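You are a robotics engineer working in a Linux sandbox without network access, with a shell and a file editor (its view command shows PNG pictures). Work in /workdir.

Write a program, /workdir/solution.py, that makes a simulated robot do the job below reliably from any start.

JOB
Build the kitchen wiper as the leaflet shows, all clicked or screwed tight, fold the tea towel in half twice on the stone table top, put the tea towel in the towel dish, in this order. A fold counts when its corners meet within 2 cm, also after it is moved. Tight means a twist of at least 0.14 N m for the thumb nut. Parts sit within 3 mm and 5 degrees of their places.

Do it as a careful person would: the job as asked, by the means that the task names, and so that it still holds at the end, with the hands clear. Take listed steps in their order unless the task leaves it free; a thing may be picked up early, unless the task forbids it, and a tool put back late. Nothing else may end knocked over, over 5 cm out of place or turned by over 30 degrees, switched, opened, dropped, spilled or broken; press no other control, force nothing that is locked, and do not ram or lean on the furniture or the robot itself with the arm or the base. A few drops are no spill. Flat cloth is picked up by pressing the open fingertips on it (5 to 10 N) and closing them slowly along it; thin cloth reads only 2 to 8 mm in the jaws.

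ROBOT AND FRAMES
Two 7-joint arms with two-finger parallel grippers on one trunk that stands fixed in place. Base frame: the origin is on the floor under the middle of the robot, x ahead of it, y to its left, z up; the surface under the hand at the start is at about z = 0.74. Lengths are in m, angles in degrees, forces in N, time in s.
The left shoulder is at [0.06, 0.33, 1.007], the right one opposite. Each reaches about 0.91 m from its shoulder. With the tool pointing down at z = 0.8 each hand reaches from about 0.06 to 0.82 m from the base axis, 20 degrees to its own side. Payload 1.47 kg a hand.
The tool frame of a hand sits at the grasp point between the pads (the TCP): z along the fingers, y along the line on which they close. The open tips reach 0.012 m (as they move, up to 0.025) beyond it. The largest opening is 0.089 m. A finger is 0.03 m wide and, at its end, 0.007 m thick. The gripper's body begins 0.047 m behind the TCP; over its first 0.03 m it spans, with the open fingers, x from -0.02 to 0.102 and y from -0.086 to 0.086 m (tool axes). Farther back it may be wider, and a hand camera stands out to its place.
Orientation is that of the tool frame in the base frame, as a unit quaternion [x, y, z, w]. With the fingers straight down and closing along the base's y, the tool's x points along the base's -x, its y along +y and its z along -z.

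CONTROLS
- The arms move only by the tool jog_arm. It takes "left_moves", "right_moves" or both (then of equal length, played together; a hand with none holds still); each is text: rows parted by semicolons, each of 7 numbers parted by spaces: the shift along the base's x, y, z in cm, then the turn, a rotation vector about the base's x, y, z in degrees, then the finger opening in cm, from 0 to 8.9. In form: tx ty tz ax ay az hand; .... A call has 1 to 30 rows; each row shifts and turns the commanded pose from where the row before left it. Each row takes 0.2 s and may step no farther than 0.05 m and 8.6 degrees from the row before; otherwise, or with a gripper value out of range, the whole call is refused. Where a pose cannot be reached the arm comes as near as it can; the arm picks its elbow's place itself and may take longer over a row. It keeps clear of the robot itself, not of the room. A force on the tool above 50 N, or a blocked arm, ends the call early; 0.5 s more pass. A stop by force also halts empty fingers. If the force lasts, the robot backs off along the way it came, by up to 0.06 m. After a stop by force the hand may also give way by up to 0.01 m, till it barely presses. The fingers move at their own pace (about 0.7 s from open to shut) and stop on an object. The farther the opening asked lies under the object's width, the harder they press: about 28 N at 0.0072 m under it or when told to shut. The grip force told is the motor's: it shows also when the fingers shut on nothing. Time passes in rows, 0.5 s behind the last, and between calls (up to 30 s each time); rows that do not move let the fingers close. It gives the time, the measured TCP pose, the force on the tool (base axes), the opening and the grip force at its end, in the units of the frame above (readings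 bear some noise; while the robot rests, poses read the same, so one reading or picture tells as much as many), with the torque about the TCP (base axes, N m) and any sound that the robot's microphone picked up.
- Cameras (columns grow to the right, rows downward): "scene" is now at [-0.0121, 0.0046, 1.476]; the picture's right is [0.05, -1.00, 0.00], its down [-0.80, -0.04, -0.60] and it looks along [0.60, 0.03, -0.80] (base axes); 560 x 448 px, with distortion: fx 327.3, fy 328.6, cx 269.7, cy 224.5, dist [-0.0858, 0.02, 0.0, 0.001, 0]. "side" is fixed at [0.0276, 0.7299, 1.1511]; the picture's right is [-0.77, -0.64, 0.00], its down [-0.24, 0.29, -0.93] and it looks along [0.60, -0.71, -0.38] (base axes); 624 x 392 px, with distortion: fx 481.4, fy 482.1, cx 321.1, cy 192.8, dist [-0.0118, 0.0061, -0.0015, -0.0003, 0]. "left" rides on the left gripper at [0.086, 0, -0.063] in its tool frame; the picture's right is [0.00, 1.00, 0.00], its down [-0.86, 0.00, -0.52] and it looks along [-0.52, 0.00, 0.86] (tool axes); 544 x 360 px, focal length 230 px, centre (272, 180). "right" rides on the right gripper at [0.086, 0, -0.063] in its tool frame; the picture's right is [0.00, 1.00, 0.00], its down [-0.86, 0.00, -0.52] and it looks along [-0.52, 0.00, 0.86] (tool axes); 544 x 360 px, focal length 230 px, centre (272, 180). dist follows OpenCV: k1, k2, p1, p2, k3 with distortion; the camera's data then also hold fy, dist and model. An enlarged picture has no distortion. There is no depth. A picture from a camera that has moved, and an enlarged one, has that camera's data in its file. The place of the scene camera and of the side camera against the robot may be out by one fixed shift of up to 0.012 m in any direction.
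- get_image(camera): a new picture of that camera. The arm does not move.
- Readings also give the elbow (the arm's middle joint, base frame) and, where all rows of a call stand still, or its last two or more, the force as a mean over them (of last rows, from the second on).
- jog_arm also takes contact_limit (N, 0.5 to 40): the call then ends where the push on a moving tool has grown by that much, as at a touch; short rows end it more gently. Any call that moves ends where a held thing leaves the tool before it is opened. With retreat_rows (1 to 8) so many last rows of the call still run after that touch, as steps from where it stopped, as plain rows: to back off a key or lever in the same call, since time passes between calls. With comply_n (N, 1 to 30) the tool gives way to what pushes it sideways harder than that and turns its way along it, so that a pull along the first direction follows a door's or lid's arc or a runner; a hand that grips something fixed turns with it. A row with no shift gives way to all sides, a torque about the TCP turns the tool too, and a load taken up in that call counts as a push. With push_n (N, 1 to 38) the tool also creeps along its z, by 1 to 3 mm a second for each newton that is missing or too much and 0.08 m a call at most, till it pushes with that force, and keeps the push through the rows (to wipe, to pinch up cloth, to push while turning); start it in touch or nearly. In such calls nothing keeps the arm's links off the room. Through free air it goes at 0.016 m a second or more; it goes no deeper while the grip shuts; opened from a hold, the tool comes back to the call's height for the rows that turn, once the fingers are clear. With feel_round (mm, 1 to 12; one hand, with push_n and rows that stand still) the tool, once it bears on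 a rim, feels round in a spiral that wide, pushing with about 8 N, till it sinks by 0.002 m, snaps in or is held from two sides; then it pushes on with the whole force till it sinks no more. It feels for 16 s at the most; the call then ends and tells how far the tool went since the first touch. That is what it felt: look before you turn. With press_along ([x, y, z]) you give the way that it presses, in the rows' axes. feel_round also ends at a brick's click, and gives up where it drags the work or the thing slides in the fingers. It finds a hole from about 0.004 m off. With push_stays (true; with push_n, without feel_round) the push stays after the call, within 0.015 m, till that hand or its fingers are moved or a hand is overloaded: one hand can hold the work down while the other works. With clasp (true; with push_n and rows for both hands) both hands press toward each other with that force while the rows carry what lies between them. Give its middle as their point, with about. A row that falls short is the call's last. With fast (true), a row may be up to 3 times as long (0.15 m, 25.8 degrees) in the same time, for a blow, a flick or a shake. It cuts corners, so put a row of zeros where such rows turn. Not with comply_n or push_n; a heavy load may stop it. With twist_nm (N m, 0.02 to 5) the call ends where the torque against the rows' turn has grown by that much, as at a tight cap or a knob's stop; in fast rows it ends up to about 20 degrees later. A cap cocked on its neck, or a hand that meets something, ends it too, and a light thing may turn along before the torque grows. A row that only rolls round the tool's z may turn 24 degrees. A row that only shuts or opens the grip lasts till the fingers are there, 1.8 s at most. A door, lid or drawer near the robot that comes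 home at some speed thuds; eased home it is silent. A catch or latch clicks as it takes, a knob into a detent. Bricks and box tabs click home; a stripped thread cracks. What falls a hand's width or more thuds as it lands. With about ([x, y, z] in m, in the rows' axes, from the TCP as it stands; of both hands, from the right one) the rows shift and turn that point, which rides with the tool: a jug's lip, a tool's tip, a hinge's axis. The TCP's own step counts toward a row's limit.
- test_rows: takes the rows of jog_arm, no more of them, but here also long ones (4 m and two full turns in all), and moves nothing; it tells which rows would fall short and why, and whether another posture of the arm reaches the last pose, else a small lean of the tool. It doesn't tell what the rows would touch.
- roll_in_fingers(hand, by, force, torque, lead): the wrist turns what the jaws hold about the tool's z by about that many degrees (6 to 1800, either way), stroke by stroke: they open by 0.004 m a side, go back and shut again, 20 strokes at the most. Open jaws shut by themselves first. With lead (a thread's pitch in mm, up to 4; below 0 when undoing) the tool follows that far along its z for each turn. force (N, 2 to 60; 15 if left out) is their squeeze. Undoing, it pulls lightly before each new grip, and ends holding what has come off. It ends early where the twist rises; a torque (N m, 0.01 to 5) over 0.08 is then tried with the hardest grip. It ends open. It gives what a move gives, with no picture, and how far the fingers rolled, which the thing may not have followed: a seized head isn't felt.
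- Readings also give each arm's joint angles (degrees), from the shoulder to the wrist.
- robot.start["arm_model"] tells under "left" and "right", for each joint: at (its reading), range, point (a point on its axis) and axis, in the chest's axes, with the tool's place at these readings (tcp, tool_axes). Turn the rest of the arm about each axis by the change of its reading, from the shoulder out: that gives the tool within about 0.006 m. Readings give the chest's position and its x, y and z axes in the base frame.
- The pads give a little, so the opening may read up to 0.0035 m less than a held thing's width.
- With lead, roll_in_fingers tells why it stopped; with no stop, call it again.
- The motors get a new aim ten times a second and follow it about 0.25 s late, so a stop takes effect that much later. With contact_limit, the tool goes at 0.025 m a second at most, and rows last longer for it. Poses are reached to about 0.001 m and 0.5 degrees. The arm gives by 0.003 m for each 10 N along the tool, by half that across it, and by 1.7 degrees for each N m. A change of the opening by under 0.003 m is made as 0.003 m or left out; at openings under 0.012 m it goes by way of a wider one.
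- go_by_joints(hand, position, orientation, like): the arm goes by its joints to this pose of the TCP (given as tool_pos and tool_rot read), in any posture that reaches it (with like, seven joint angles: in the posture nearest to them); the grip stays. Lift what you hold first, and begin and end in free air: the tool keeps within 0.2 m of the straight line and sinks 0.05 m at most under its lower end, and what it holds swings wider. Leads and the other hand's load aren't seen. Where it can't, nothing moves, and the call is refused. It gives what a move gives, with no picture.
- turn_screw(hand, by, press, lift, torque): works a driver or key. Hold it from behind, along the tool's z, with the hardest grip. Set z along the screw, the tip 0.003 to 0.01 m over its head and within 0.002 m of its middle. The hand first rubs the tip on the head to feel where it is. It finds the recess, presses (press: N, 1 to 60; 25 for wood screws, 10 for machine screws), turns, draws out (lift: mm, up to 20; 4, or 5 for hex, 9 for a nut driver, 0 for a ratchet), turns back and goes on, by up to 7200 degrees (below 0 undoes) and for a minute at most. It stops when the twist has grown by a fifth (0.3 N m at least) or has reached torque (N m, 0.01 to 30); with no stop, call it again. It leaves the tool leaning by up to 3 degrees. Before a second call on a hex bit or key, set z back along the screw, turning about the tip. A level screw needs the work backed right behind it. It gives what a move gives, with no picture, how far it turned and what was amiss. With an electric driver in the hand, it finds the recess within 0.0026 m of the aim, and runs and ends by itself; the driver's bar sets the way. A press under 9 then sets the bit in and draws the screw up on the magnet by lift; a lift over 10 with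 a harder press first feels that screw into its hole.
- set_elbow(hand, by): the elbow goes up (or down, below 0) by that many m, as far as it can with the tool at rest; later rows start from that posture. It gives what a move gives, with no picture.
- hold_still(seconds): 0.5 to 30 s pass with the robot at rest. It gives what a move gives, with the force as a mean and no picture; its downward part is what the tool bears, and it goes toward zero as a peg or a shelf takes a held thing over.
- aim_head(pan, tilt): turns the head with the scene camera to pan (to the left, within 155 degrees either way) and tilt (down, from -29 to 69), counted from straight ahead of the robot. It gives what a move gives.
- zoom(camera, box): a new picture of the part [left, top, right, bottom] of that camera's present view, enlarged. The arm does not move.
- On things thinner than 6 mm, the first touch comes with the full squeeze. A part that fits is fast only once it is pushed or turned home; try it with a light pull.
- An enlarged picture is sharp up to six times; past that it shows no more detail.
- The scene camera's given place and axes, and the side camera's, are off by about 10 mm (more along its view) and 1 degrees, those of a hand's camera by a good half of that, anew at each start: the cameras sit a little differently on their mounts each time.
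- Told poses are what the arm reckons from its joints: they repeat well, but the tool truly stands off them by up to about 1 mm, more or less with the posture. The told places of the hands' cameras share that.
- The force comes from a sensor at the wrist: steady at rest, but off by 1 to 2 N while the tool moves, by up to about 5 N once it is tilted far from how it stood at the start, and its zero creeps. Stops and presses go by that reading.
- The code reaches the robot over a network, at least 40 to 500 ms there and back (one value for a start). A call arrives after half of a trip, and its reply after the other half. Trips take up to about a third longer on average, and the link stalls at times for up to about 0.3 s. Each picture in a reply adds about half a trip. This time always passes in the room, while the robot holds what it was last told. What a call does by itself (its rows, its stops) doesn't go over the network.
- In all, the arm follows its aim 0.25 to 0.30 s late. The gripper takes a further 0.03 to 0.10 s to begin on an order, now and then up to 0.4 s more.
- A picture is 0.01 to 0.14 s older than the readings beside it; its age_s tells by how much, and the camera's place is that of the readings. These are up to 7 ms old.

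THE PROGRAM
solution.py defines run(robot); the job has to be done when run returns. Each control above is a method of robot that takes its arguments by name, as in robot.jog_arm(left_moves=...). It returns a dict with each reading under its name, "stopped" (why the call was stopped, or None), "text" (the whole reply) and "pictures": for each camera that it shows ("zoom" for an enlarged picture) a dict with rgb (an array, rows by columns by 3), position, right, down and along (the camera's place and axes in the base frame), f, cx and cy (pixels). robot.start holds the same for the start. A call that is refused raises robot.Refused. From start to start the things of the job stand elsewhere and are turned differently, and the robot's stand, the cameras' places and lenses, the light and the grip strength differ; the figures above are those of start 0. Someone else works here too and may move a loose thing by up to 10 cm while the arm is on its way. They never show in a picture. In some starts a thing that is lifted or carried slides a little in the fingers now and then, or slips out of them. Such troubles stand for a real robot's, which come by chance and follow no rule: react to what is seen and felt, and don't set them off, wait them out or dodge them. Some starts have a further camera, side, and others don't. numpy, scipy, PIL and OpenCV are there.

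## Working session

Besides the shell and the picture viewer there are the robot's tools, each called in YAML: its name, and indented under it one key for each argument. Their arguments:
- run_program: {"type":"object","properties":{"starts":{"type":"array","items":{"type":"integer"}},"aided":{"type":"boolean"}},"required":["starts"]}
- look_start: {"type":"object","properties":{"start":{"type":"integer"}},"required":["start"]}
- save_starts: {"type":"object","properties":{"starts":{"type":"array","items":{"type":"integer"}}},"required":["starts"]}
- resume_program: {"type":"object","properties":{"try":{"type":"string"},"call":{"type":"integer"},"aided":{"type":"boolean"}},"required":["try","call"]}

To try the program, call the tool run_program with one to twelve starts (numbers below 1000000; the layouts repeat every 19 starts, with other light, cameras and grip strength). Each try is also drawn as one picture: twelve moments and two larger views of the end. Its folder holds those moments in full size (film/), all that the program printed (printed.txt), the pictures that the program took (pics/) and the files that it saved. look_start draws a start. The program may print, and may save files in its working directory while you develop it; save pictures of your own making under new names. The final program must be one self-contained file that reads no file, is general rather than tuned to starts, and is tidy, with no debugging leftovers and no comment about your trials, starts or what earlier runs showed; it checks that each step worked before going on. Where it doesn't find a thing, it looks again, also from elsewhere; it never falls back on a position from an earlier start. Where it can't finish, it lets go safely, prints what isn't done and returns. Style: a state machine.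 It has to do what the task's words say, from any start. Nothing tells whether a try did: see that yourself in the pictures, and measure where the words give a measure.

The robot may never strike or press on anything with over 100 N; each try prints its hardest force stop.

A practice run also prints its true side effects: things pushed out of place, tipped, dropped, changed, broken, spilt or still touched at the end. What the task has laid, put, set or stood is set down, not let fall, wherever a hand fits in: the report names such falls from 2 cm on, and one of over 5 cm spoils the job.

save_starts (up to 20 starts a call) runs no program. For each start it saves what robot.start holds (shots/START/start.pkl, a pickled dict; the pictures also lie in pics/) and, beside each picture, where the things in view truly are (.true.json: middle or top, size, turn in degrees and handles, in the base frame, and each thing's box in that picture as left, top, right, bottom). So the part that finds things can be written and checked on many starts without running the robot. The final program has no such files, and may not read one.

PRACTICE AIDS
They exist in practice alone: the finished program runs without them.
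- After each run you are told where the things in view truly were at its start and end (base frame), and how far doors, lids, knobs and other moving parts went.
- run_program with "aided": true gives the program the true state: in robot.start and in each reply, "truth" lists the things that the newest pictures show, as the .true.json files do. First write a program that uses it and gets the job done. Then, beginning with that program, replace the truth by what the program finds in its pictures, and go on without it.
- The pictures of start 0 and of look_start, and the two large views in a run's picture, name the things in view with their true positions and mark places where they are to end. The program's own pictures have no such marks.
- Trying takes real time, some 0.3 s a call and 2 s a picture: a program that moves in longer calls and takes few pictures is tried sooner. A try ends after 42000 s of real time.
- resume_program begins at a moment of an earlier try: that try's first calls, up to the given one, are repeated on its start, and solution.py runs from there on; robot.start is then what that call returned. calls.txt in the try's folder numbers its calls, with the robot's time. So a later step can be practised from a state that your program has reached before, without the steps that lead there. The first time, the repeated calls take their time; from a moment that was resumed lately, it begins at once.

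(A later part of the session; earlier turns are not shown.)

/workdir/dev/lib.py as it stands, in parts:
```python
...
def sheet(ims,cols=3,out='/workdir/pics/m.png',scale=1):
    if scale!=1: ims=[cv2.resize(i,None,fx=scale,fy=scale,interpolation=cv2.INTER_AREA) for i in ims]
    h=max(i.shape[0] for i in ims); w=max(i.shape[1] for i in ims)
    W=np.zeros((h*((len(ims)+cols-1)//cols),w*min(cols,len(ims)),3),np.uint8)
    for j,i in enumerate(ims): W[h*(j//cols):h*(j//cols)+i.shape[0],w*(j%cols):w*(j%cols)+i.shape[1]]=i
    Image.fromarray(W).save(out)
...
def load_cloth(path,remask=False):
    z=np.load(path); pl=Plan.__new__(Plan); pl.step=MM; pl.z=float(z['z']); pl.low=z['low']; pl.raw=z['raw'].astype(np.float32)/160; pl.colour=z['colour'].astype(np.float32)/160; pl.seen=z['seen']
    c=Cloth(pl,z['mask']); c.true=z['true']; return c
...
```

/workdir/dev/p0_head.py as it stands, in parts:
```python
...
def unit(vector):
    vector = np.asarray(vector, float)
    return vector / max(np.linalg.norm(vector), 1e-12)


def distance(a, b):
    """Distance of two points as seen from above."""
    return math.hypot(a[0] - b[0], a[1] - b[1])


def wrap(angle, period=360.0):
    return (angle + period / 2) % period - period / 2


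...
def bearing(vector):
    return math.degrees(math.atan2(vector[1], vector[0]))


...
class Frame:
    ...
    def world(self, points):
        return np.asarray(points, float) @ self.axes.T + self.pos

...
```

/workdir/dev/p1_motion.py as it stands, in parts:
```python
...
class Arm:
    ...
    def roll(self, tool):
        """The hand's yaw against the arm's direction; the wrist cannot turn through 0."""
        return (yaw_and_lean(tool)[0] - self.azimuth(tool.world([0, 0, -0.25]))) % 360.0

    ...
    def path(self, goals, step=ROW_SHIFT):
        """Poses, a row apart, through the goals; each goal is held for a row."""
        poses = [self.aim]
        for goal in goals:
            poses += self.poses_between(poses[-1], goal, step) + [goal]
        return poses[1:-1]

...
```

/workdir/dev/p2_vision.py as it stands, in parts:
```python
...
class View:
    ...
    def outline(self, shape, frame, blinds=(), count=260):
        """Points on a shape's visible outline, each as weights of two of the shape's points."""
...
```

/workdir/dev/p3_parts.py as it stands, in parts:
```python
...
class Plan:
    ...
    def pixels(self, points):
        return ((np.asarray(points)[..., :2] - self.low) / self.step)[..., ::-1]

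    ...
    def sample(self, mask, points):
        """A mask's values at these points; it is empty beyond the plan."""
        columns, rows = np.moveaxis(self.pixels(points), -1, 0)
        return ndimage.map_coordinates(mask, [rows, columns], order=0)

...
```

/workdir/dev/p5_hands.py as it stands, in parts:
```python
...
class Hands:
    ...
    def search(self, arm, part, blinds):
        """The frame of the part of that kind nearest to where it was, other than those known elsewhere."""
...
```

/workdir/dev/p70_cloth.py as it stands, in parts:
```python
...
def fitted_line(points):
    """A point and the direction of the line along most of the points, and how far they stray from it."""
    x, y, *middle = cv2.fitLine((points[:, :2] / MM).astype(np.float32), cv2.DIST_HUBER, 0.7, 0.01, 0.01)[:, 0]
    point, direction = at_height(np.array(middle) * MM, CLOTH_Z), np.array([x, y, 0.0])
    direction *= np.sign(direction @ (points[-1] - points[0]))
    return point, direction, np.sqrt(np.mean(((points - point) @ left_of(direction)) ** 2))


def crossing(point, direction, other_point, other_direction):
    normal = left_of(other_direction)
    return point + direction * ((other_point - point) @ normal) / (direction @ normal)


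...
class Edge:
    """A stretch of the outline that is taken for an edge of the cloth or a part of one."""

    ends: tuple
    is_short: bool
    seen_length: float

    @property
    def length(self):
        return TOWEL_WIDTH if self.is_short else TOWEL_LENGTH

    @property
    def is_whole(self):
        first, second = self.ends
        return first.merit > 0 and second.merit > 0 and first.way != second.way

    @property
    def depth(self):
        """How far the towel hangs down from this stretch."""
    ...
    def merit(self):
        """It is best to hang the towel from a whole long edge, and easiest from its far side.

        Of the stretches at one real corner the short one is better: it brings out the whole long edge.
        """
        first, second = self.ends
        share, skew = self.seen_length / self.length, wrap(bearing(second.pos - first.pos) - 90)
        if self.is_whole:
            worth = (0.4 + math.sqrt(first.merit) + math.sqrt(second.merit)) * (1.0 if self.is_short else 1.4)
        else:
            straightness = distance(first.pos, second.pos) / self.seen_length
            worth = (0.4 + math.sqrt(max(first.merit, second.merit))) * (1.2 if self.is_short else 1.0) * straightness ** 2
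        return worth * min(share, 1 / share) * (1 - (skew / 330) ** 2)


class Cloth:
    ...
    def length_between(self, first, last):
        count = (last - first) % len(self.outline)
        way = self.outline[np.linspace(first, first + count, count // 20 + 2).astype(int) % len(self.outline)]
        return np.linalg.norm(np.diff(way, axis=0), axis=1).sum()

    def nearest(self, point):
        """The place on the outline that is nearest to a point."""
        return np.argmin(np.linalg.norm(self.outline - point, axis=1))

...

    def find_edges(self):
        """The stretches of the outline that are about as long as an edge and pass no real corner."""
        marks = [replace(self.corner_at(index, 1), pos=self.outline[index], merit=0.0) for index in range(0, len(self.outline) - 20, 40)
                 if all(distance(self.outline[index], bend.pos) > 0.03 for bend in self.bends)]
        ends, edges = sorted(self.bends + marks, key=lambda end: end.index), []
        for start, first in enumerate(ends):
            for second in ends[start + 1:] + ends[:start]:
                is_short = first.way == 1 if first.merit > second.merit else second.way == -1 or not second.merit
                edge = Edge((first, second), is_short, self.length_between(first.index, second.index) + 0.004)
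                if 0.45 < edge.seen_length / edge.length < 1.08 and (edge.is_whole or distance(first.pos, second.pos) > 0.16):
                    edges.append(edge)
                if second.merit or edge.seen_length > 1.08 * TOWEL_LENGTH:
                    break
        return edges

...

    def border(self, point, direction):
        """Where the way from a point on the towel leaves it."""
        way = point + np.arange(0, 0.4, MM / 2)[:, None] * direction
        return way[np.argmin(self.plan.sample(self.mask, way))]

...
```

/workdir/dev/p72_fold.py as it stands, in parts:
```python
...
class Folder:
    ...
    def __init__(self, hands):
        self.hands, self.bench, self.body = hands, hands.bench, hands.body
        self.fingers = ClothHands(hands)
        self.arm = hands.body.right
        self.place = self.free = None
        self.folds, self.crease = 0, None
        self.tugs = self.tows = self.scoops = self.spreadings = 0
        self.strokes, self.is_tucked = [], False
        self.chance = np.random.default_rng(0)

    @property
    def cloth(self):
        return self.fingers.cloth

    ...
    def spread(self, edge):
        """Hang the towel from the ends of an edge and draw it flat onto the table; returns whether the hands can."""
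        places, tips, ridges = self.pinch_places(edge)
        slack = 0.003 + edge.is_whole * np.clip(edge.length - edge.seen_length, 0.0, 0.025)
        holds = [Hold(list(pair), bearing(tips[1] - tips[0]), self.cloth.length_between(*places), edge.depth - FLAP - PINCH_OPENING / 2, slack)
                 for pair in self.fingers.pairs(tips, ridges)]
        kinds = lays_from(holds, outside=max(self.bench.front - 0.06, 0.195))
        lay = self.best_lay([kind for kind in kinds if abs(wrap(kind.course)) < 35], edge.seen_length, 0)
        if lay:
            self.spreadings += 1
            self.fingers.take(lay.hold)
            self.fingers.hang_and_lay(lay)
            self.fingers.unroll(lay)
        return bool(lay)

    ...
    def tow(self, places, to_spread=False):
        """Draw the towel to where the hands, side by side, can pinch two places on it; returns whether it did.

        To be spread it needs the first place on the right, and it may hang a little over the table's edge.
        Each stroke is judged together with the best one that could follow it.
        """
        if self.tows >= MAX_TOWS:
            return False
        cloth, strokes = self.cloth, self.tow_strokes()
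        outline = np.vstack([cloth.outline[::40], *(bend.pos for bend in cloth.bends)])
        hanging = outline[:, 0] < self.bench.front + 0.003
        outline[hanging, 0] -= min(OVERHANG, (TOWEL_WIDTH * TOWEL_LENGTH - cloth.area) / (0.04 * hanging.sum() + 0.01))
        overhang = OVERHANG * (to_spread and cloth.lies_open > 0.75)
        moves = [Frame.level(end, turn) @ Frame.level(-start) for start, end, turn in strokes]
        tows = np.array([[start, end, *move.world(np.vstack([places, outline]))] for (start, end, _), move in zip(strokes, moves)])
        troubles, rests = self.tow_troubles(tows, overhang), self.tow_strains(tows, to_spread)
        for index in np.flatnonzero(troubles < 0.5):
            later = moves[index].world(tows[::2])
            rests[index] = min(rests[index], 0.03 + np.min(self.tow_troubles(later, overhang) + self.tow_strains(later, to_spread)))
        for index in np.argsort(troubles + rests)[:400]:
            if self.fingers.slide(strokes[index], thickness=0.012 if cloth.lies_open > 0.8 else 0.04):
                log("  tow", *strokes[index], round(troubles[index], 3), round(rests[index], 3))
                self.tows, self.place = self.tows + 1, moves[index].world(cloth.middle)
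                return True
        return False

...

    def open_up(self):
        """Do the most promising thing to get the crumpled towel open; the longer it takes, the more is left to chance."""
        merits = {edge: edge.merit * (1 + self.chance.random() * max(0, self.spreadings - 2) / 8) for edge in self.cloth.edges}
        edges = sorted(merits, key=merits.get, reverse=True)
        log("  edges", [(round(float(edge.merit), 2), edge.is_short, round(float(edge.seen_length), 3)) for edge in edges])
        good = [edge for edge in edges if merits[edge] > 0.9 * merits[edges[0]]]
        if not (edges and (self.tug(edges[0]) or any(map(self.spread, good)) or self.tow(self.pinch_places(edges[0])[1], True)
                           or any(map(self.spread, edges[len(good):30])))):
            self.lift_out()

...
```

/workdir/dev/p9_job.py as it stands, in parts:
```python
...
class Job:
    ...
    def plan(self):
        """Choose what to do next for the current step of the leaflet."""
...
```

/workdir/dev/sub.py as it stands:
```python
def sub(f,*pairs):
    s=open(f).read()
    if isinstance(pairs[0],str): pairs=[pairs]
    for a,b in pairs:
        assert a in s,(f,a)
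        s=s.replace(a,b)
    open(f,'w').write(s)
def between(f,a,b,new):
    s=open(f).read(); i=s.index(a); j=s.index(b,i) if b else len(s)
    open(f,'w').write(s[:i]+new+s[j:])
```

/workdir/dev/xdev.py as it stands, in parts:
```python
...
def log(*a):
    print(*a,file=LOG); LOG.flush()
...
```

View /workdir/pics/m.png

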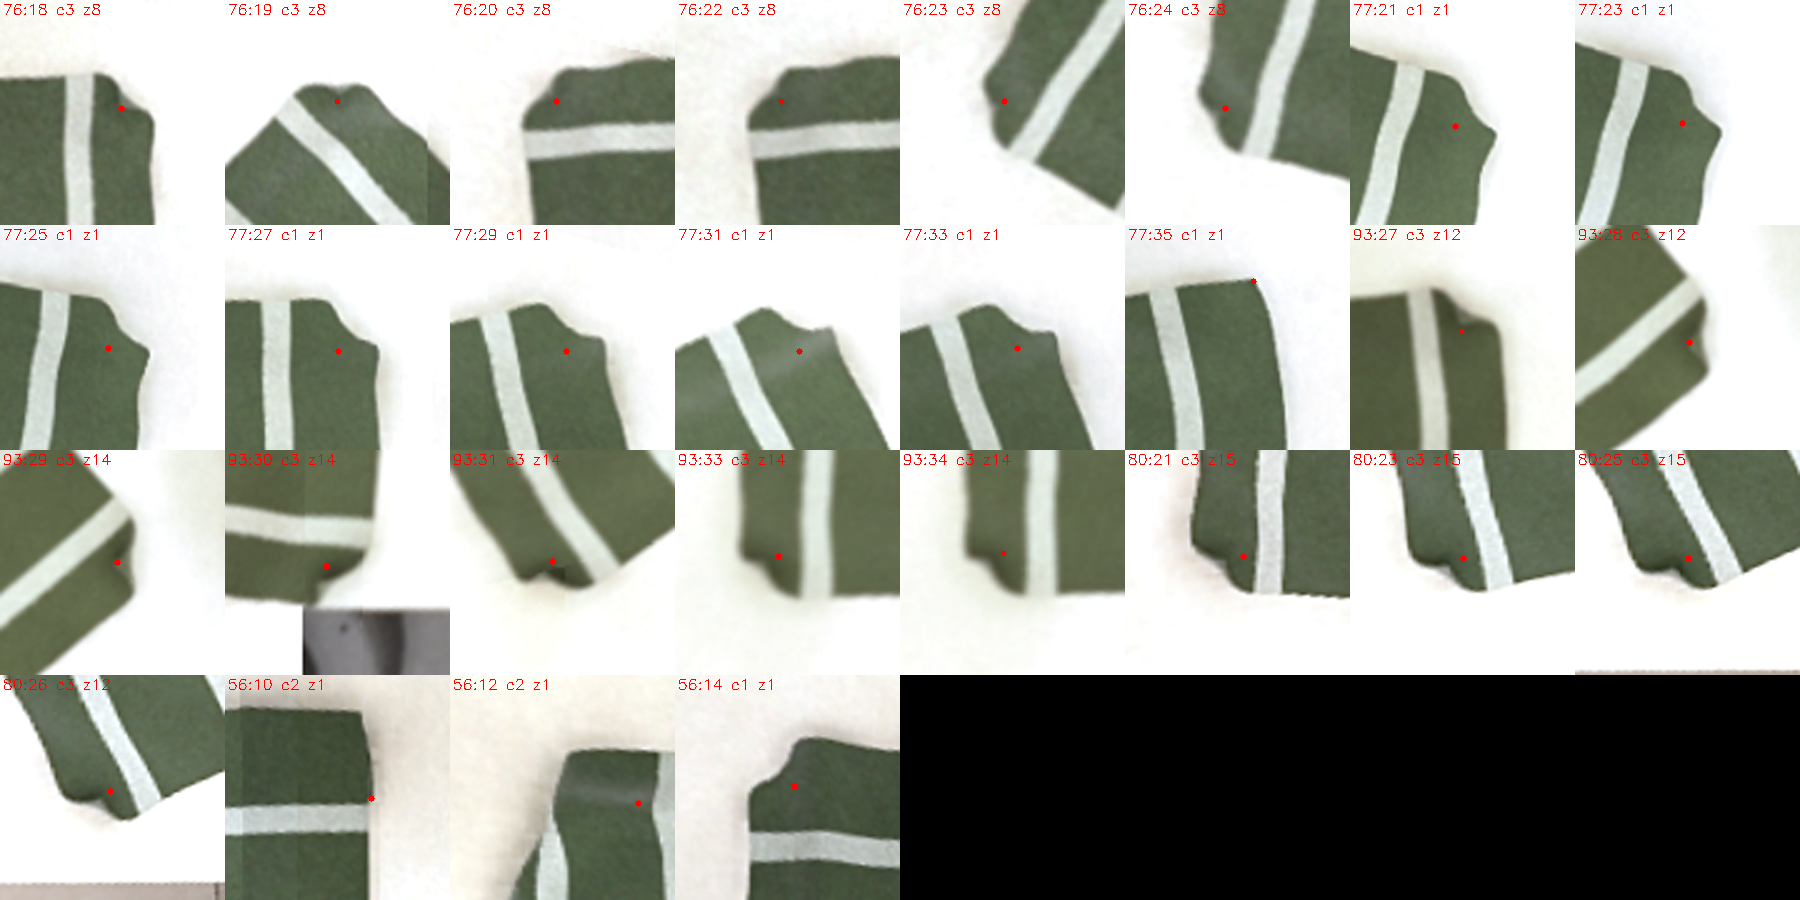

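```bash
cd /workdir/dev; mkdir -p old10; cp p*.py old10/; cat sub.py; cat > e.py <<'E'
from sub import *
f='p70_cloth.py'
sub(f,'''    """A stretch of the outline that is taken for an edge of the cloth or a part of one."""

    ends: tuple
    is_short: bool
    seen_length: float
''','''    """A stretch of the outline that is taken for an edge of the cloth or a part of one.

    `grain` is 1 where the stripes run along it, as on a short edge, and -1 where they meet it squarely.
    """

    ends: tuple
    is_short: bool
    seen_length: float
    grain: float
''')
sub(f,'''        return worth * min(share, 1 / share) * (1 - (skew / 330) ** 2)
''','''        likeness = np.interp(self.grain if self.is_short else -self.grain, (0.3, 0.75), (0.45, 1.0))
        return worth * likeness * min(share, 1 / share) * (1 - (skew / 330) ** 2)
''')
sub(f,'''    def find_edges(self):''','''    def grains(self):
        """For each place on the outline, the cosine of twice its angle to the stripes beside it."""
        shade = ndimage.gaussian_filter(self.stripes.astype(float), 1.5)
        slopes = (np.gradient(shade, axis=0) + 1j * np.gradient(shade, axis=1)) * ndimage.binary_erosion(self.mask, iterations=7)
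        across = self.plan.sample(ndimage.gaussian_filter(slopes ** 2, 12), self.outline)
        along = (np.roll(self.outline, -12, axis=0) - np.roll(self.outline, 12, axis=0)) @ (1, 1j, 0)
        return -np.cos(np.angle(across) - 2 * np.angle(along))

    def find_edges(self):''')
sub(f,'''        ends, edges = sorted(self.bends + marks, key=lambda end: end.index), []
''','''        ends, grains, edges = sorted(self.bends + marks, key=lambda end: end.index), self.grains(), []
''')
sub(f,'''                edge = Edge((first, second), is_short, self.length_between(first.index, second.index) + 0.004)
''','''                grain = np.roll(grains, -first.index)[:second.index - first.index].mean()
                edge = Edge((first, second), is_short, self.length_between(first.index, second.index) + 0.004, grain)
''')
E
python3 e.py; sed -n '/^class Plan/,/^def /p' p2_vision.py
```

```text
def sub(f,*pairs):
    s=open(f).read()
    if isinstance(pairs[0],str): pairs=[pairs]
    for a,b in pairs:
        assert a in s,(f,a)
        s=s.replace(a,b)
    open(f,'w').write(s)
def between(f,a,b,new):
    s=open(f).read(); i=s.index(a); j=s.index(b,i) if b else len(s)
    open(f,'w').write(s[:i]+new+s[j:])
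```

```bash
cd /workdir/dev; cat p4_bench.py
```

```text
# ---------------------------------------------------------------- the table and its other things

TABLE_LOW, TABLE_HIGH = np.array([0.18, -0.80]), np.array([1.0, 0.72])
PARTS_LOW = np.array([0.18, -0.42])
LEAFLET_WIDTH, LEAFLET_HEIGHT = 0.42, 0.30


class Eye:
    """A hand camera, with what is known of its mount and of its colours."""

    def __init__(self, arm):
        self.arm, self.error, self.white = arm, NO_ERROR, None
        picture = arm.body.robot.start["pictures"][arm.side]
        self.size = np.array(np.shape(picture["rgb"])[1::-1], float)
        self.focal = float(picture["f"])

    def take(self, box):
        reply = self.arm.body.call("zoom", camera=self.arm.side, box=[round(side) for side in box])
        return View(reply["pictures"]["zoom"], self.error, self.arm.width, self.white)

    def look(self, points, margin=0.01):
        """An enlarged picture of the points and of a margin round them."""
        camera = self.arm.pose @ NOMINAL_MOUNT @ self.error
        offsets = block((-1, 1), (-1, 1), (0,)) / MM * margin
        local = camera.local((np.asarray(points)[:, None] + offsets).reshape(-1, 3))
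        pixels = np.clip(self.size / 2 + self.focal * local[:, :2] / np.maximum(local[:, 2:], 0.01), 0, self.size)
        half = self.size / 2 * max(0.17, *np.ptp(pixels, axis=0) / self.size)
        middle = np.clip((pixels.min(axis=0) + pixels.max(axis=0)) / 2, half, self.size - half)
        return self.take([*(middle - half), *(middle + half)])

    def look_round(self):
        """Three enlarged pictures that cover what the open fingers leave free."""
        boxes = ((0, 0, 0.55, 0.7), (0.45, 0, 1, 0.7), (0.22, 0.33, 0.78, 1))
        return [self.take(np.tile(self.size, 2) * box) for box in boxes]

    def corrected(self, views):
        return [View(view.picture, self.error, view.opening, self.white) for view in views]


def raised_points(views):
    """Points in space, from the features that two views from different places share."""
    sift, points = cv2.SIFT_create(contrastThreshold=0.02), []
    features = [sift.detectAndCompute(np.clip(view.colour[..., 1] * 140, 0, 255).astype(np.uint8), None)
                for view in views]
    for (a, (keys_a, codes_a)), (b, (keys_b, codes_b)) in itertools.combinations(zip(views, features), 2):
        if distance(a.camera.pos, b.camera.pos) < 0.05 or min(len(keys_a), len(keys_b)) < 2:
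            continue
        points += [meeting_point(a.camera.pos, a.rays(keys_a[best.queryIdx].pt), b.camera.pos, b.rays(keys_b[best.trainIdx].pt))
                   for best, second in cv2.BFMatcher().knnMatch(codes_a, codes_b, 2) if best.distance < 0.8 * second.distance]
    return np.reshape([point for point in points if point is not None], (-1, 3))


@dataclass
class Leaflet:
    """The leaning sheet. Its frame lies on its lower edge, with x pointing away from the robot."""

    foot: Frame
    slope: float

    @classmethod
    def find(cls, views):
        points = raised_points(views) - TABLE_Z * UP
        points = points[(points[:, 2] > 0.03) & (points[:, 2] < 0.4) & (abs(points[:, 0] - 0.8) < 0.4)]
        if len(points) < 30:
            raise Setback("the leaflet was not found")
        terms = np.c_[np.ones(len(points)), points[:, 1:]]
        plane = [np.median(points[:, 0]), 0, 0]
        for scale in (0.02, 0.004):
            plane = optimize.least_squares(lambda plane: terms @ plane - points[:, 0], plane,
                                           loss="cauchy", f_scale=scale).x
        y = np.median(points[abs(terms @ plane - points[:, 0]) < 4 * MM, 1])
        foot = Frame.level([plane[0] + plane[1] * y, y, TABLE_Z], -math.degrees(math.atan(plane[1])))
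        return cls(foot, plane[2]).centred(views)

    def centred(self, views):
        """The same plane, with its middle between the edges where the sheet is brighter than the table."""
        step = 2 * MM
        across, up = np.meshgrid(np.arange(-0.36, 0.36, step), np.arange(0.006, 0.07, step))
        points = self.foot.world(np.stack([self.slope * up, across, up], axis=-1))
        rises = 0.0
        for view in views:
            pixels = view.project(points).astype(np.float32)
            light = cv2.remap(view.colour.min(axis=2), pixels[..., 0], pixels[..., 1], cv2.INTER_LINEAR)
            light[~view.shows(pixels.reshape(-1, 2)).reshape(up.shape)] = np.nan
            light = np.clip(light, 0.9, 1.3)
            rises = rises + np.nansum(light[:, 4:] - light[:, :-4], axis=0)
        width = round(LEAFLET_WIDTH / step)
        middle = across[0, 2 + np.argmax(rises[:-width] - rises[width:])] + LEAFLET_WIDTH / 2
        return Leaflet(Frame(self.foot.world([0, middle, 0]), self.foot.axes), self.slope)

    def sheet(self, columns=2, rows=2):
        across, up = np.meshgrid(np.linspace(-0.52, 0.52, columns) * LEAFLET_WIDTH, np.linspace(0, LEAFLET_HEIGHT, rows))
        return self.foot.world(np.c_[self.slope * up.ravel(), across.ravel(), up.ravel()])

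    def kept_away(self, arm, pose, gap=0.16):
        """The pose, drawn so far towards the arm's shoulder that the hand and its load can turn freely."""
        ahead, across, _ = self.foot.local(pose.pos)
        if abs(across) > LEAFLET_WIDTH / 2 + gap or ahead < -gap:
            return pose
        outwards = heading(self.foot.yaw + np.clip(wrap(arm.azimuth(pose.pos) - self.foot.yaw), -45, 45))
        return pose.shifted(-(ahead + gap) / (outwards @ self.foot.axes[:, 0]) * outwards)


def table_edge(views, low, high, axis, inwards):
    """Where between two corners all views show the floor giving way to the top, going along an axis."""
    step, rises, counts = 2 * MM, 0.0, 0.0
    for view in views:
        plan = Plan(view, low, high, TABLE_Z, step)
        light, seen = (np.moveaxis(layer, axis, 0) for layer in (plan.raw.sum(axis=2), plan.seen.astype(np.uint8)))
        light = np.log(ndimage.uniform_filter1d(light, 25, axis=1) + 0.3)
        seen = ndimage.minimum_filter(seen, (7, 25))[2:-2]
        rises = rises + (np.clip(inwards * (light[4:] - light[:-4]), -0.12, 0.12) * seen).sum(axis=1)
        counts = counts + seen.sum(axis=1)
    return low[axis] + step * (2 + int(np.argmax(rises / (counts + 200))))


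def towel_mask(plan, dark_ground=np.False_):
    """The green of the towel, together with the pale stripes and the shadows in it."""
    green = cv2.medianBlur(plan.mask("green").astype(np.uint8), int(5 * MM / plan.step) | 1)
    green = np.any([np.zeros_like(green), *blobs(green, 0.00012 / plan.step ** 2)], axis=0)
    dull = plan.mask("dull") & ~dark_ground & (ndimage.distance_transform_edt(~green) < 0.025 / plan.step)
    cloth = cv2.morphologyEx((dull | green).astype(np.uint8), cv2.MORPH_CLOSE, disc(0.009 / plan.step))
    return np.any([np.zeros_like(dull), *blobs(ndimage.binary_fill_holes(cloth), 0.001 / plan.step ** 2)], axis=0)


def carved(views, mask_of, levels, bench, least=2, step=4 * MM):
    """The points at these heights that lie within a thing's outline in nearly all views."""
    points = []
    for level in levels:
        plans = [Plan(view, (bench.front - 0.01, TABLE_LOW[1]), TABLE_HIGH, TABLE_Z + level, step, bench.blinds) for view in views]
        inside = np.sum([mask_of(plan) & plan.seen for plan in plans], axis=0)
        seen = np.sum([plan.seen for plan in plans], axis=0)
        solid = cv2.morphologyEx(((inside >= least) & (inside >= 0.8 * seen)).astype(np.uint8), cv2.MORPH_OPEN, disc(1))
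        patches = blobs(solid, 0.001 / step ** 2)
        if patches:
            points.append(plans[0].points(max(patches, key=np.sum)))
    return np.vstack([np.zeros((0, 3)), *points])


def dish_mask(plan):
    dark = cv2.morphologyEx((plan.mask("black") & ~towel_mask(plan, np.True_)).astype(np.uint8), cv2.MORPH_OPEN, disc(2))
    return ndimage.binary_fill_holes(cv2.morphologyEx(dark, cv2.MORPH_CLOSE, disc(0.02 / plan.step)))


def find_dish(views, bench):
    """The dish, where it stood before or else where the largest dark patch lies."""
    guesses = [bench.dish.frame] if bench.dish else []
    for least_views in (1, 2):
        points = carved(views, dish_mask, (0.02,), bench, least_views)[:, :2]
        if len(points) > 300:
            middle, sides, angle = cv2.minAreaRect((points / MM).astype(np.float32))
            guesses.append(Frame.level(at_height(np.array(middle) * MM, TABLE_Z), angle + 90 * (sides[0] < sides[1])))
    fits = [fit_shape(DISH.shape, guess, views, reach=0.02, blinds=bench.blinds) for guess in guesses]
    frame, merit = max(fits, key=lambda fit: fit[1], default=(None, 0.0))
    log("dish", [(f.pos, round(f.yaw), round(m, 2)) for f, m in fits])
    if merit < 0.45:
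        raise Lost("the towel dish was not found")
    return Part(DISH, frame)


def merged(sightings, least_merit=0.8):
    """The parts that several views agree on, each where its closest views put it."""
    groups = []
    for part, pixel in sorted(sightings, key=lambda sighting: sighting[1] / sighting[0].merit ** 4):
        for group in groups:
            if group[0].kind is part.kind and distance(group[0].middle, part.middle) < 0.012:
                group.append(part)
                break
        else:
            groups.append([part])
    groups.sort(key=lambda group: (group[0].kind.is_round, -sum(part.merit - least_merit + 0.15 for part in group)))
    parts = []
    for group in groups:
        part = group[0]
        wanted = sum(other.kind is part.kind for other in parts) < part.kind.count
        if wanted and max(other.merit for other in group) > least_merit and not any(other.covers(part.middle) for other in parts):
            parts.append(part)
    return parts


def gaps_to_boxes(points, boxes):
    """How far each point is from the nearest of the boxes, which are given by their corners."""
    return np.min([np.linalg.norm(np.maximum(np.maximum(box.min(axis=0) - points, points - box.max(axis=0)), 0), axis=1)
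                   for box in boxes], axis=0)


class Bench:
    """What is known of the things on the table."""

    def __init__(self):
        self.parts = []
        self.work = None
        self.leaflet = self.dish = None
        self.front = self.left_end = None
        self.towel = np.zeros((0, 3))

    @property
    def things(self):
        return self.parts + ([self.work] if self.work else [])

    @property
    def blinds(self):
        return [self.leaflet.sheet()]

    def obstacles(self, *ignored, sheet=True, towel=True):
        """Points on the tops of everything that stands on the table."""
        return np.vstack([self.towel] * towel + [self.leaflet.sheet(60, 45)] * sheet
                         + [part.tops for part in [*self.things, self.dish] if part and part not in ignored])
```

```bash
cd /workdir/dev; grep -n -A48 '^class Plan' p3_parts.py; cat > t_grain.py <<'E'
from lib import *
import multiprocessing as mp
def one(p):
    try: c=load_cloth(p)
    except Exception as e: return ('err',p,repr(e))
    if not 0.3<c.lies_open<0.9 or not c.edges or np.ndim(c.true)==0: return None
    new=max(c.edges,key=lambda e:e.merit); old=max(c.edges,key=lambda e:replace(e,grain=1 if e.is_short else -1).merit)
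    if distance(new.ends[0].pos,old.ends[0].pos)+distance(new.ends[1].pos,old.ends[1].pos)<0.05: return ('same',p)
    if 0.47<c.lies_open<0.52 and sorted(distance(a,b) for a,b in itertools.combinations(c.true,2))[1]<0.03: return None
    pl=c.plan; im=np.clip(pl.raw*200,0,255).astype(np.uint8); im[~pl.seen]=0; P=lambda p:tuple(pl.pixels(p).round().astype(int).tolist())
    for i,q in enumerate(c.true): cv2.putText(im,str(i),P(q),0,0.8,(255,0,255),2); cv2.circle(im,P(q),3,(255,0,255),-1)
    for k in c.corners: cv2.circle(im,P(k.pos),7,(255,128,0),2)
    for e,col in((old,(255,0,0)),(new,(0,0,255))): cv2.line(im,P(e.ends[0].pos),P(e.ends[1].pos),col,2)
    m=np.array(P(c.middle)); h=240; im=np.pad(im,((h,h),(h,h),(0,0)))[m[1]+20:m[1]+2*h-20,m[0]:m[0]+2*h]
    im=np.ascontiguousarray(im[::-1,::-1]); cv2.putText(im,'%s:%s %.2f%s %.2f%s'%(p.split('/')[3].replace('start',''),p[-11:-9],old.grain,'LS'[int(old.is_short)],new.grain,'LS'[int(new.is_short)]),(4,24),0,0.8,(255,0,0),2); return ('diff',p,im)
P=sorted(glob.glob('/workdir/runs/06[78]_*/s*_plan.npz')+glob.glob('/workdir/runs/070_*/s*_plan.npz'))
with mp.Pool(2) as p: R=[r for r in p.map(one,P) if r]
import collections; print(collections.Counter(r[0] for r in R),[r for r in R if r[0]=='err'][:3])
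ims=[r[2] for r in R if r[0]=='diff']; sheet(ims[:54],9,scale=0.44)
E
time python3 t_grain.py
```

```text
244:class Plan:
245-    """A view redrawn as seen from straight above; rows run along x and columns along y."""
246-
247-    def __init__(self, view, low, high, z, step=MM, blinds=()):
248-        self.low, self.z, self.step = np.array(low[:2], float), z, step
249-        rows, columns = (np.arange(a, b, step) for a, b in zip(low[:2], high[:2]))
250-        points = np.stack(np.broadcast_arrays(rows[:, None], columns, z), axis=-1)
251-        u, v = np.moveaxis(view.project(points).astype(np.float32), -1, 0)
252-        free = np.full(view.rgb.shape[:2], 255, np.uint8)
253-        for blind in [*view.blinds, *blinds]:
254-            cv2.fillConvexPoly(free, np.clip(view.hull(blind), -2e4, 2e4).astype(np.int32), 0)
255-        rays = points - view.camera.pos
256-        self.slant = np.hypot(rays[..., 0], rays[..., 1]) / -rays[..., 2]
257-        self.seen = (self.slant < 2.2) & (cv2.remap(free, u, v, cv2.INTER_LINEAR) == 255)
258-        shrink = max(0.5, 0.4 * step / view.pixel_size(view.on_level(view.size / 2, z)))
259-        self.raw = cv2.remap(cv2.GaussianBlur(view.colour, (0, 0), shrink), u, v, cv2.INTER_LINEAR)
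260-        self.colour = self.raw / self.bare_top()
261-
262-    def take_in(self, other):
263-        """Take over what another plan of the same area shows from more nearly above."""
264-        better = other.seen & (~self.seen | (other.slant < self.slant))
265-        for layer in ("raw", "colour", "slant", "seen"):
266-            getattr(self, layer)[better] = getattr(other, layer)[better]
267-        return self
268-
269-    def bare_top(self):
270-        """The colour that the table top has at each place, shadows included."""
271-        red, green, blue = np.moveaxis(self.raw, -1, 0)
272-        stone = self.seen & (green > 0.62) & (abs(red - green) < 0.08) & (abs(blue - green + 0.03) < 0.1)
273-        size = (int(0.07 / self.step) | 1,) * 2
274-        weight = stone.astype(np.float32)
275-        total = cv2.blur(self.raw * weight[..., None], size)
276-        return (total + 0.02) / (cv2.blur(weight, size)[..., None] + 0.02)
277-
278-    def point(self, column, row):
279-        return np.array([*(self.low + self.step * np.array([row, column])), self.z])
280-
281-    def points(self, mask):
282-        return np.c_[self.low + self.step * np.argwhere(mask), np.full(int(mask.sum()), self.z)]
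283-
284-    def pixels(self, points):
285-        return ((np.asarray(points)[..., :2] - self.low) / self.step)[..., ::-1]
286-
287-    def under(self, points):
288-        """The mask of what lies under the convex hull of the points."""
289-        hull = cv2.convexHull(self.pixels(points).round().astype(np.int32))
290-        return cv2.fillConvexPoly(np.zeros(self.seen.shape, np.uint8), hull, 1) > 0
291-
292-    def sample(self, mask, points):
Counter({'same': 271, 'diff': 21}) []
real	0m36.816s
user	1m6.140s
sys	0m3.888s
```

View /workdir/pics/m.png

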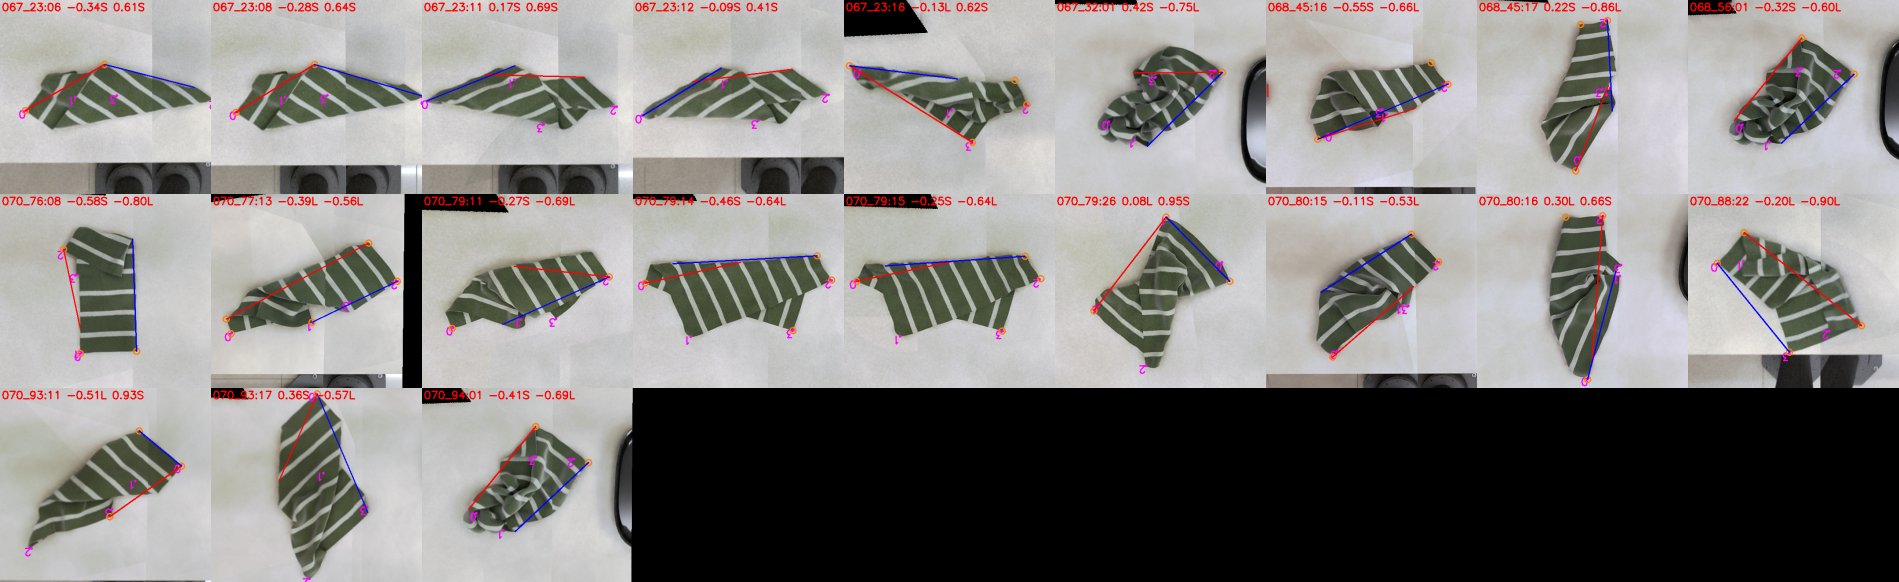

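```bash
cd /workdir/dev; cat > t_seq.py <<'E'
import glob,re,sys,os
for pat in sys.argv[1:]:
  for d in sorted(glob.glob(f'/workdir/runs/{pat}_start*')):
    o=[]
    for l in open(d+'/log.txt'):
        if l.startswith('RESULT seen'): o.append(' '+re.search(r'open \d\.(\d\d)',l).group(1))
        elif l.startswith('  lay'): o.append('L(%s)'%l.split(']')[1].split()[1])
        elif l.startswith('  tow'): o.append('t')
        elif l.startswith('  tug'): o.append('g')
        elif l.startswith('  tautened'): o.append('m')
        elif l.startswith('  brushed'): o.append('B')
        elif l.startswith('STATE fold_l'): o.append('F')
        elif l.startswith('STATE fold_c'): o.append('C')
        elif l.startswith('STATE stow'): o.append('S')
        elif l.startswith('LAY landed'): o.append('[%s]'%l.split()[3])
        elif l.startswith('STATE lift'): o.append(' || ')
        elif l.startswith('SETBACK') and o: o.append('!')
    if o: print(os.path.basename(d).replace('start',''),''.join(o))
E
python3 t_seq.py 067 068 070 | cut -c1-330
```

```text
067_11  37g 43L(3) 84! 84m 94m 98FL(86) 50C[5] 24S[12] 24
067_12  36g 39L(-2) 87m 95t 95t 98m 99FL(25) 49C[7] 24S[9] 24
067_16  39g 46L(4) 78gL(108) 97m 98m 99FL(0) 50C[8] 24S[10] 24
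067_20  40g 46t 56t 62L(15) 88t 97t 98m 99m 99FL(-16) 50C[10] 26S[11] 26
067_21  41g 45L(3)! 49t 57L(37) 80m 89m 98m 99FL(90) 50C! 47
067_23  37t 64t 64t 70t 76L(-29) 38g 37! 39g 39t 40L(2) 35g 35g 37t 39t 40L(-2) 33
067_32  40g 40L(-6) 64gt 76L(53) 99m 99FL(0) 50C[8] 24S[9] 25
067_33  40g 45L(1)! 73! 72t 75L(-104) 79! 79t 86t 99m 00FL(1) 50C[7] 25S[17] 26
067_6  40g 45L(3) 62g 69g 72t 72t 70t 71L(-138) 98m 98m 99FL(-1) 50C[9] 24S[12] 24
067_9  39g 45t 58L(-10) 74t 72L(-114) 78L(6)! 75L(13) 66! 66
068_39  42g 46t 53L(10)! 32g 40t 49g 55L(-82) 52g 55t 68gt 67t 63t 68t 70L(-10) 00m 00FL(-1) 51C[8] 24S[13] 25
068_40  40g 46L(4)! 46t 54L(-10) 00m 00m 00FL(-88) 50C[8] 26S[10] 26
068_42  38t 66L(15) 77t 77t 72gt 76L(12) 00FL(0) 51C[8] 24S[12] 25
068_43  42t 51L(-33) 93m 99FL(-88) 50C[7] 25S[9] 26
068_45  40g 46t 51L(-22) 91m 95m 94m 92m 92m 92t 96L(-48) 99m 99FL(1) 50C[11] 26S[35] 27gL(10) 36t 37t 43
068_46  40g 46L(3) 97m 99FL(-90) 50C[19] 26S[51] 28! 28!!!!!!!
068_47  40g 46t 55L(-30) 98m 98m 99FL(88) 50C[13] 25[14] 24S[79] 28g! 29g! 28! 29! 28! 28! 28! 28! 28! 28! 28! 28! 28! 29! 29! 28! 28
068_48  33g 39gt 50L(30) 89m 90L(-89) 95m 97m 98FL(-5) 50C[9] 25S[16] 26
068_51  39t 50L(11) 90t 91t 97t 97L(11) 99m 99m 99FL(0) 50C[10] 24S[11] 24
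068_52  40g 45L(1) 83t 85t 97m 97m 97t 96L(8) 91m 98m 99FL(12) 50C[6]!!!!!!!
068_55  36g 40gt 51L(-12) 89m 89t 85L(-33) 00FL(0) 50C[8] 26S[9] 26
068_56  41L(-51) 72t 77gL(-126) 99L(-90)! 28L(-59) 85t 92t 95L(32) 00L(-93) 93m 93L(91) 96t 99t 99m 00
070_76  35g 36L(-11) 96m 99FL(92) 50C[10] 24S[9] 24 || L(-5) 39L(89)! 25t 25L(-28) 48L(-32) 46g 46g 47L(-32) 68t 63g 70L(-107) 99t 98t 99t 98t 99t 96t 99L(17) 00L(0) 00
070_77  40g 46t 64t 64L(29) 87t 99t 99m 99FL(-10) 50C[12] 26S[12] 27 || L(37) 42g 42L(-27) 56t 63t 63t 62t 62t 63L(-81) 96t 98t 98t 98t 98t 98t 97L(0) 99t 99t 99t 99t 99t 99t 99m 99L(-17) 98
070_79  36g 41L(-7) 96m 96L(-95) 98m 99FL(-1) 50C[7] 26S[10] 26 || L(3) 38t 42t 43L(-30) 54g 55L(-2) 54L(-3) 54g 55L(-7) 54g 55t 57t 58t 58g 57t 57L(64) 47gt 48gL(-50) 52
070_80  38t 70L(23) 92t 93t 93L(108) 91t 95t 98t 96t 99m 99FL(-30) 50C[8] 26S[8] 26 || L(57) 41t 46L(-92) 62t 64t 65t 64L(8) 96t 96t 98t 91t 98m 99L(-25) 96t 94
070_82  40g 46L(4) 98L(91) 00m 00FL(0) 50C[7] 25 || L(41) 34L(7) 51t 53t 60t 59t 59L(23) 97m 98m 98FL(-87) 50C[10] 26S[10] 26
070_85  40g 46t 53L(-10) 95m 93m 93t 94t 95L(-12) 00FL(0) 50C[13] 26S! 26S[37] 27 || L(61) 42g 43g 44t 44t 42t 43L(50) 68L(-90)! 98t 98m 00FL(-56) 49C[18] 26 || L(26) 31L(14) 52
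070_88  35g 38L(-2) 98FL(-89) 49C[9] 25S[10] 25 || L(-41) 38g 38g 38L(-17) 44t 45t 46g 47t 47L(-24) 89m 90m 91m 97FL(85) 49C[23] 24 || L(9) 42g 49L(37) 60g 61L(-11) 68L(-6) 77L(1) 73
070_90  40g 45L(2) 77t 80t 80t 85t 78t 76t 84m 86L(31) 98m 98m 98m 98m 97m 98FL(88) 49C[9] 25S[14] 25
070_93  36g 40gt 50L(-7) 94m 98m 98FL(86) 49C[31] 24S[7] 24 || L(27) 40g 42g 50t 54t 54t 53t 56t 56t 62L(-58) 68t 71t 68g 72t 72t 72t 72t 72L(-22) 98t 98m 99t 99t 99t 92L(-14) 00L(0) 00
070_94  40L(-49) 59t 73t 82t 81t 97t 94m 97m 98FL(-24)! 49C[10] 24S[10] 25 || L(9) 36L(-101) 48t 47t 46g 46g 51t 54t 54L(-30) 48gt 51L(45) 97m 97m 98m 98FL(-89) 50C[10] 24S[12] 24
```

```bash
cd /workdir/dev; cat > e.py <<'E'
from sub import *
f='p70_cloth.py'
sub(f,'(0.3, 0.75), (0.45, 1.0))','(0.3, 0.8), (0.45, 1.0))')
sub(f,'''    @property
    def is_whole(self):''','''    @property
    def line(self):
        first, second = self.ends
        return bearing(second.pos - first.pos)

    @property
    def is_whole(self):''')
sub(f,'wrap(bearing(second.pos - first.pos) - 90)','wrap(self.line - 90)')
sub(f,'''    def border(self, point, direction):''','''    def dog_ears(self):
        """The places where just the tip of a corner of the spread towel is missing, and the way inwards from each."""
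        box, ears = self.box(0.0), []
        for place in box:
            index = self.nearest(place)
            (point, onward, stray), (other_point, backward, other_stray) = (
                fitted_line(self.along(index, 20 * way, 70 * way)) for way in (1, -1))
            if abs(onward @ backward) < 0.35 and max(stray, other_stray) < 0.002:
                tip = crossing(point, onward, other_point, backward)
                if 0.008 < distance(tip, self.outline[self.nearest(tip)]) < 0.03:
                    ears.append((tip, unit(onward + backward)))
        return ears

    def border(self, point, direction):''')
f='p72_fold.py'
sub(f,'''        self.strokes, self.is_tucked = [], False
        self.chance''','''        self.strokes, self.is_tucked = [], False
        self.worked_line, self.lay_open = None, 0.0
        self.chance''')
sub(f,'''            self.spreadings += 1
''','''            self.spreadings += 1
            self.worked_line, self.lay_open = lay.line, self.cloth.lies_open
''')
sub(f,'''                self.tows, self.place = self.tows + 1, moves[index].world(cloth.middle)
''','''                self.tows, self.place = self.tows + 1, moves[index].world(cloth.middle)
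                self.worked_line = bearing(tows[index, 3] - tows[index, 2]) if to_spread else None
''')
between(f,'    def open_up(self):','        edges = sorted(merits','''    def appeal(self, edge):
        """An edge's merit: more if the towel was towed for it, and less if it was just spread by it in vain.

        The longer the spreading takes, the more is left to chance.
        """
        merit = edge.merit * (1 + self.chance.random() * max(0, self.spreadings - 2) / 8)
        if self.worked_line is None or abs(wrap(edge.line - self.worked_line)) > 30:
            return merit
        return merit * (2.0 if self.tows else 0.4 if self.cloth.lies_open < self.lay_open + 0.03 else 1.0)

    def open_up(self):
        """Do the most promising thing to get the crumpled towel open."""
        merits = {edge: self.appeal(edge) for edge in self.cloth.edges}
''')
E
python3 e.py; cat > t_ear3.py <<'E'
from lib import *
import multiprocessing as mp
def one(p):
    c=load_cloth(p)
    if c.lies_open<0.9 or np.ndim(c.true)==0: return []
    pl=c.plan; out=[]; ears=c.dog_ears()
    items=[(e[0],'det') for e in ears]+[(b,'MISS') for b in c.box(0.0) if all(distance(b,e[0])>0.04 for e in ears) and 0.012<min(distance(b,t) for t in c.true)<0.035 and min(distance(t,c.outline[c.nearest(t)])+9*(distance(b,t)>0.04) for t in c.true)>0.003]
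    for w,tag in items:
        t=min(c.true,key=lambda t:distance(t,w))
        im=np.clip(pl.raw*230,0,255).astype(np.uint8); q=pl.pixels(w+0.02*unit(c.middle-w)).round().astype(int); h=45
        im=np.pad(im,((h,h),(h,h),(0,0)))[q[1]:q[1]+2*h,q[0]:q[0]+2*h]; im=cv2.resize(im,None,fx=1.4,fy=1.4,interpolation=cv2.INTER_CUBIC)
        for x,col in((t,(255,0,0)),(w,(0,0,255))):
            u=((pl.pixels(x)-q+h+0.5)*1.4).astype(int); cv2.circle(im,tuple(u.tolist()),2,col,-1)
        im=np.ascontiguousarray(im[::-1,::-1]); cv2.putText(im,'%s:%s'%(p.split('/')[3].replace('start','')[1:],p[-11:-9]),(2,12),0,0.45,(255,0,0),1); cv2.putText(im,'%s z%d %d'%(tag,(t[2]-.74)*1000,1000*distance(w,c.outline[c.nearest(w)])),(2,122),0,0.45,(255,0,0),1); out.append(im)
    return out
P=sorted(sum((glob.glob(f'/workdir/runs/{a}_*/s*_plan.npz') for a in sys.argv[1:]),[]))
with mp.Pool(2) as p: R=sum(p.map(one,P),[])
print(len(R)); sheet(R,14)
E
time python3 t_ear3.py 067 068 070
```

```text
72
real	0m36.169s
user	1m6.361s
sys	0m4.129s
```

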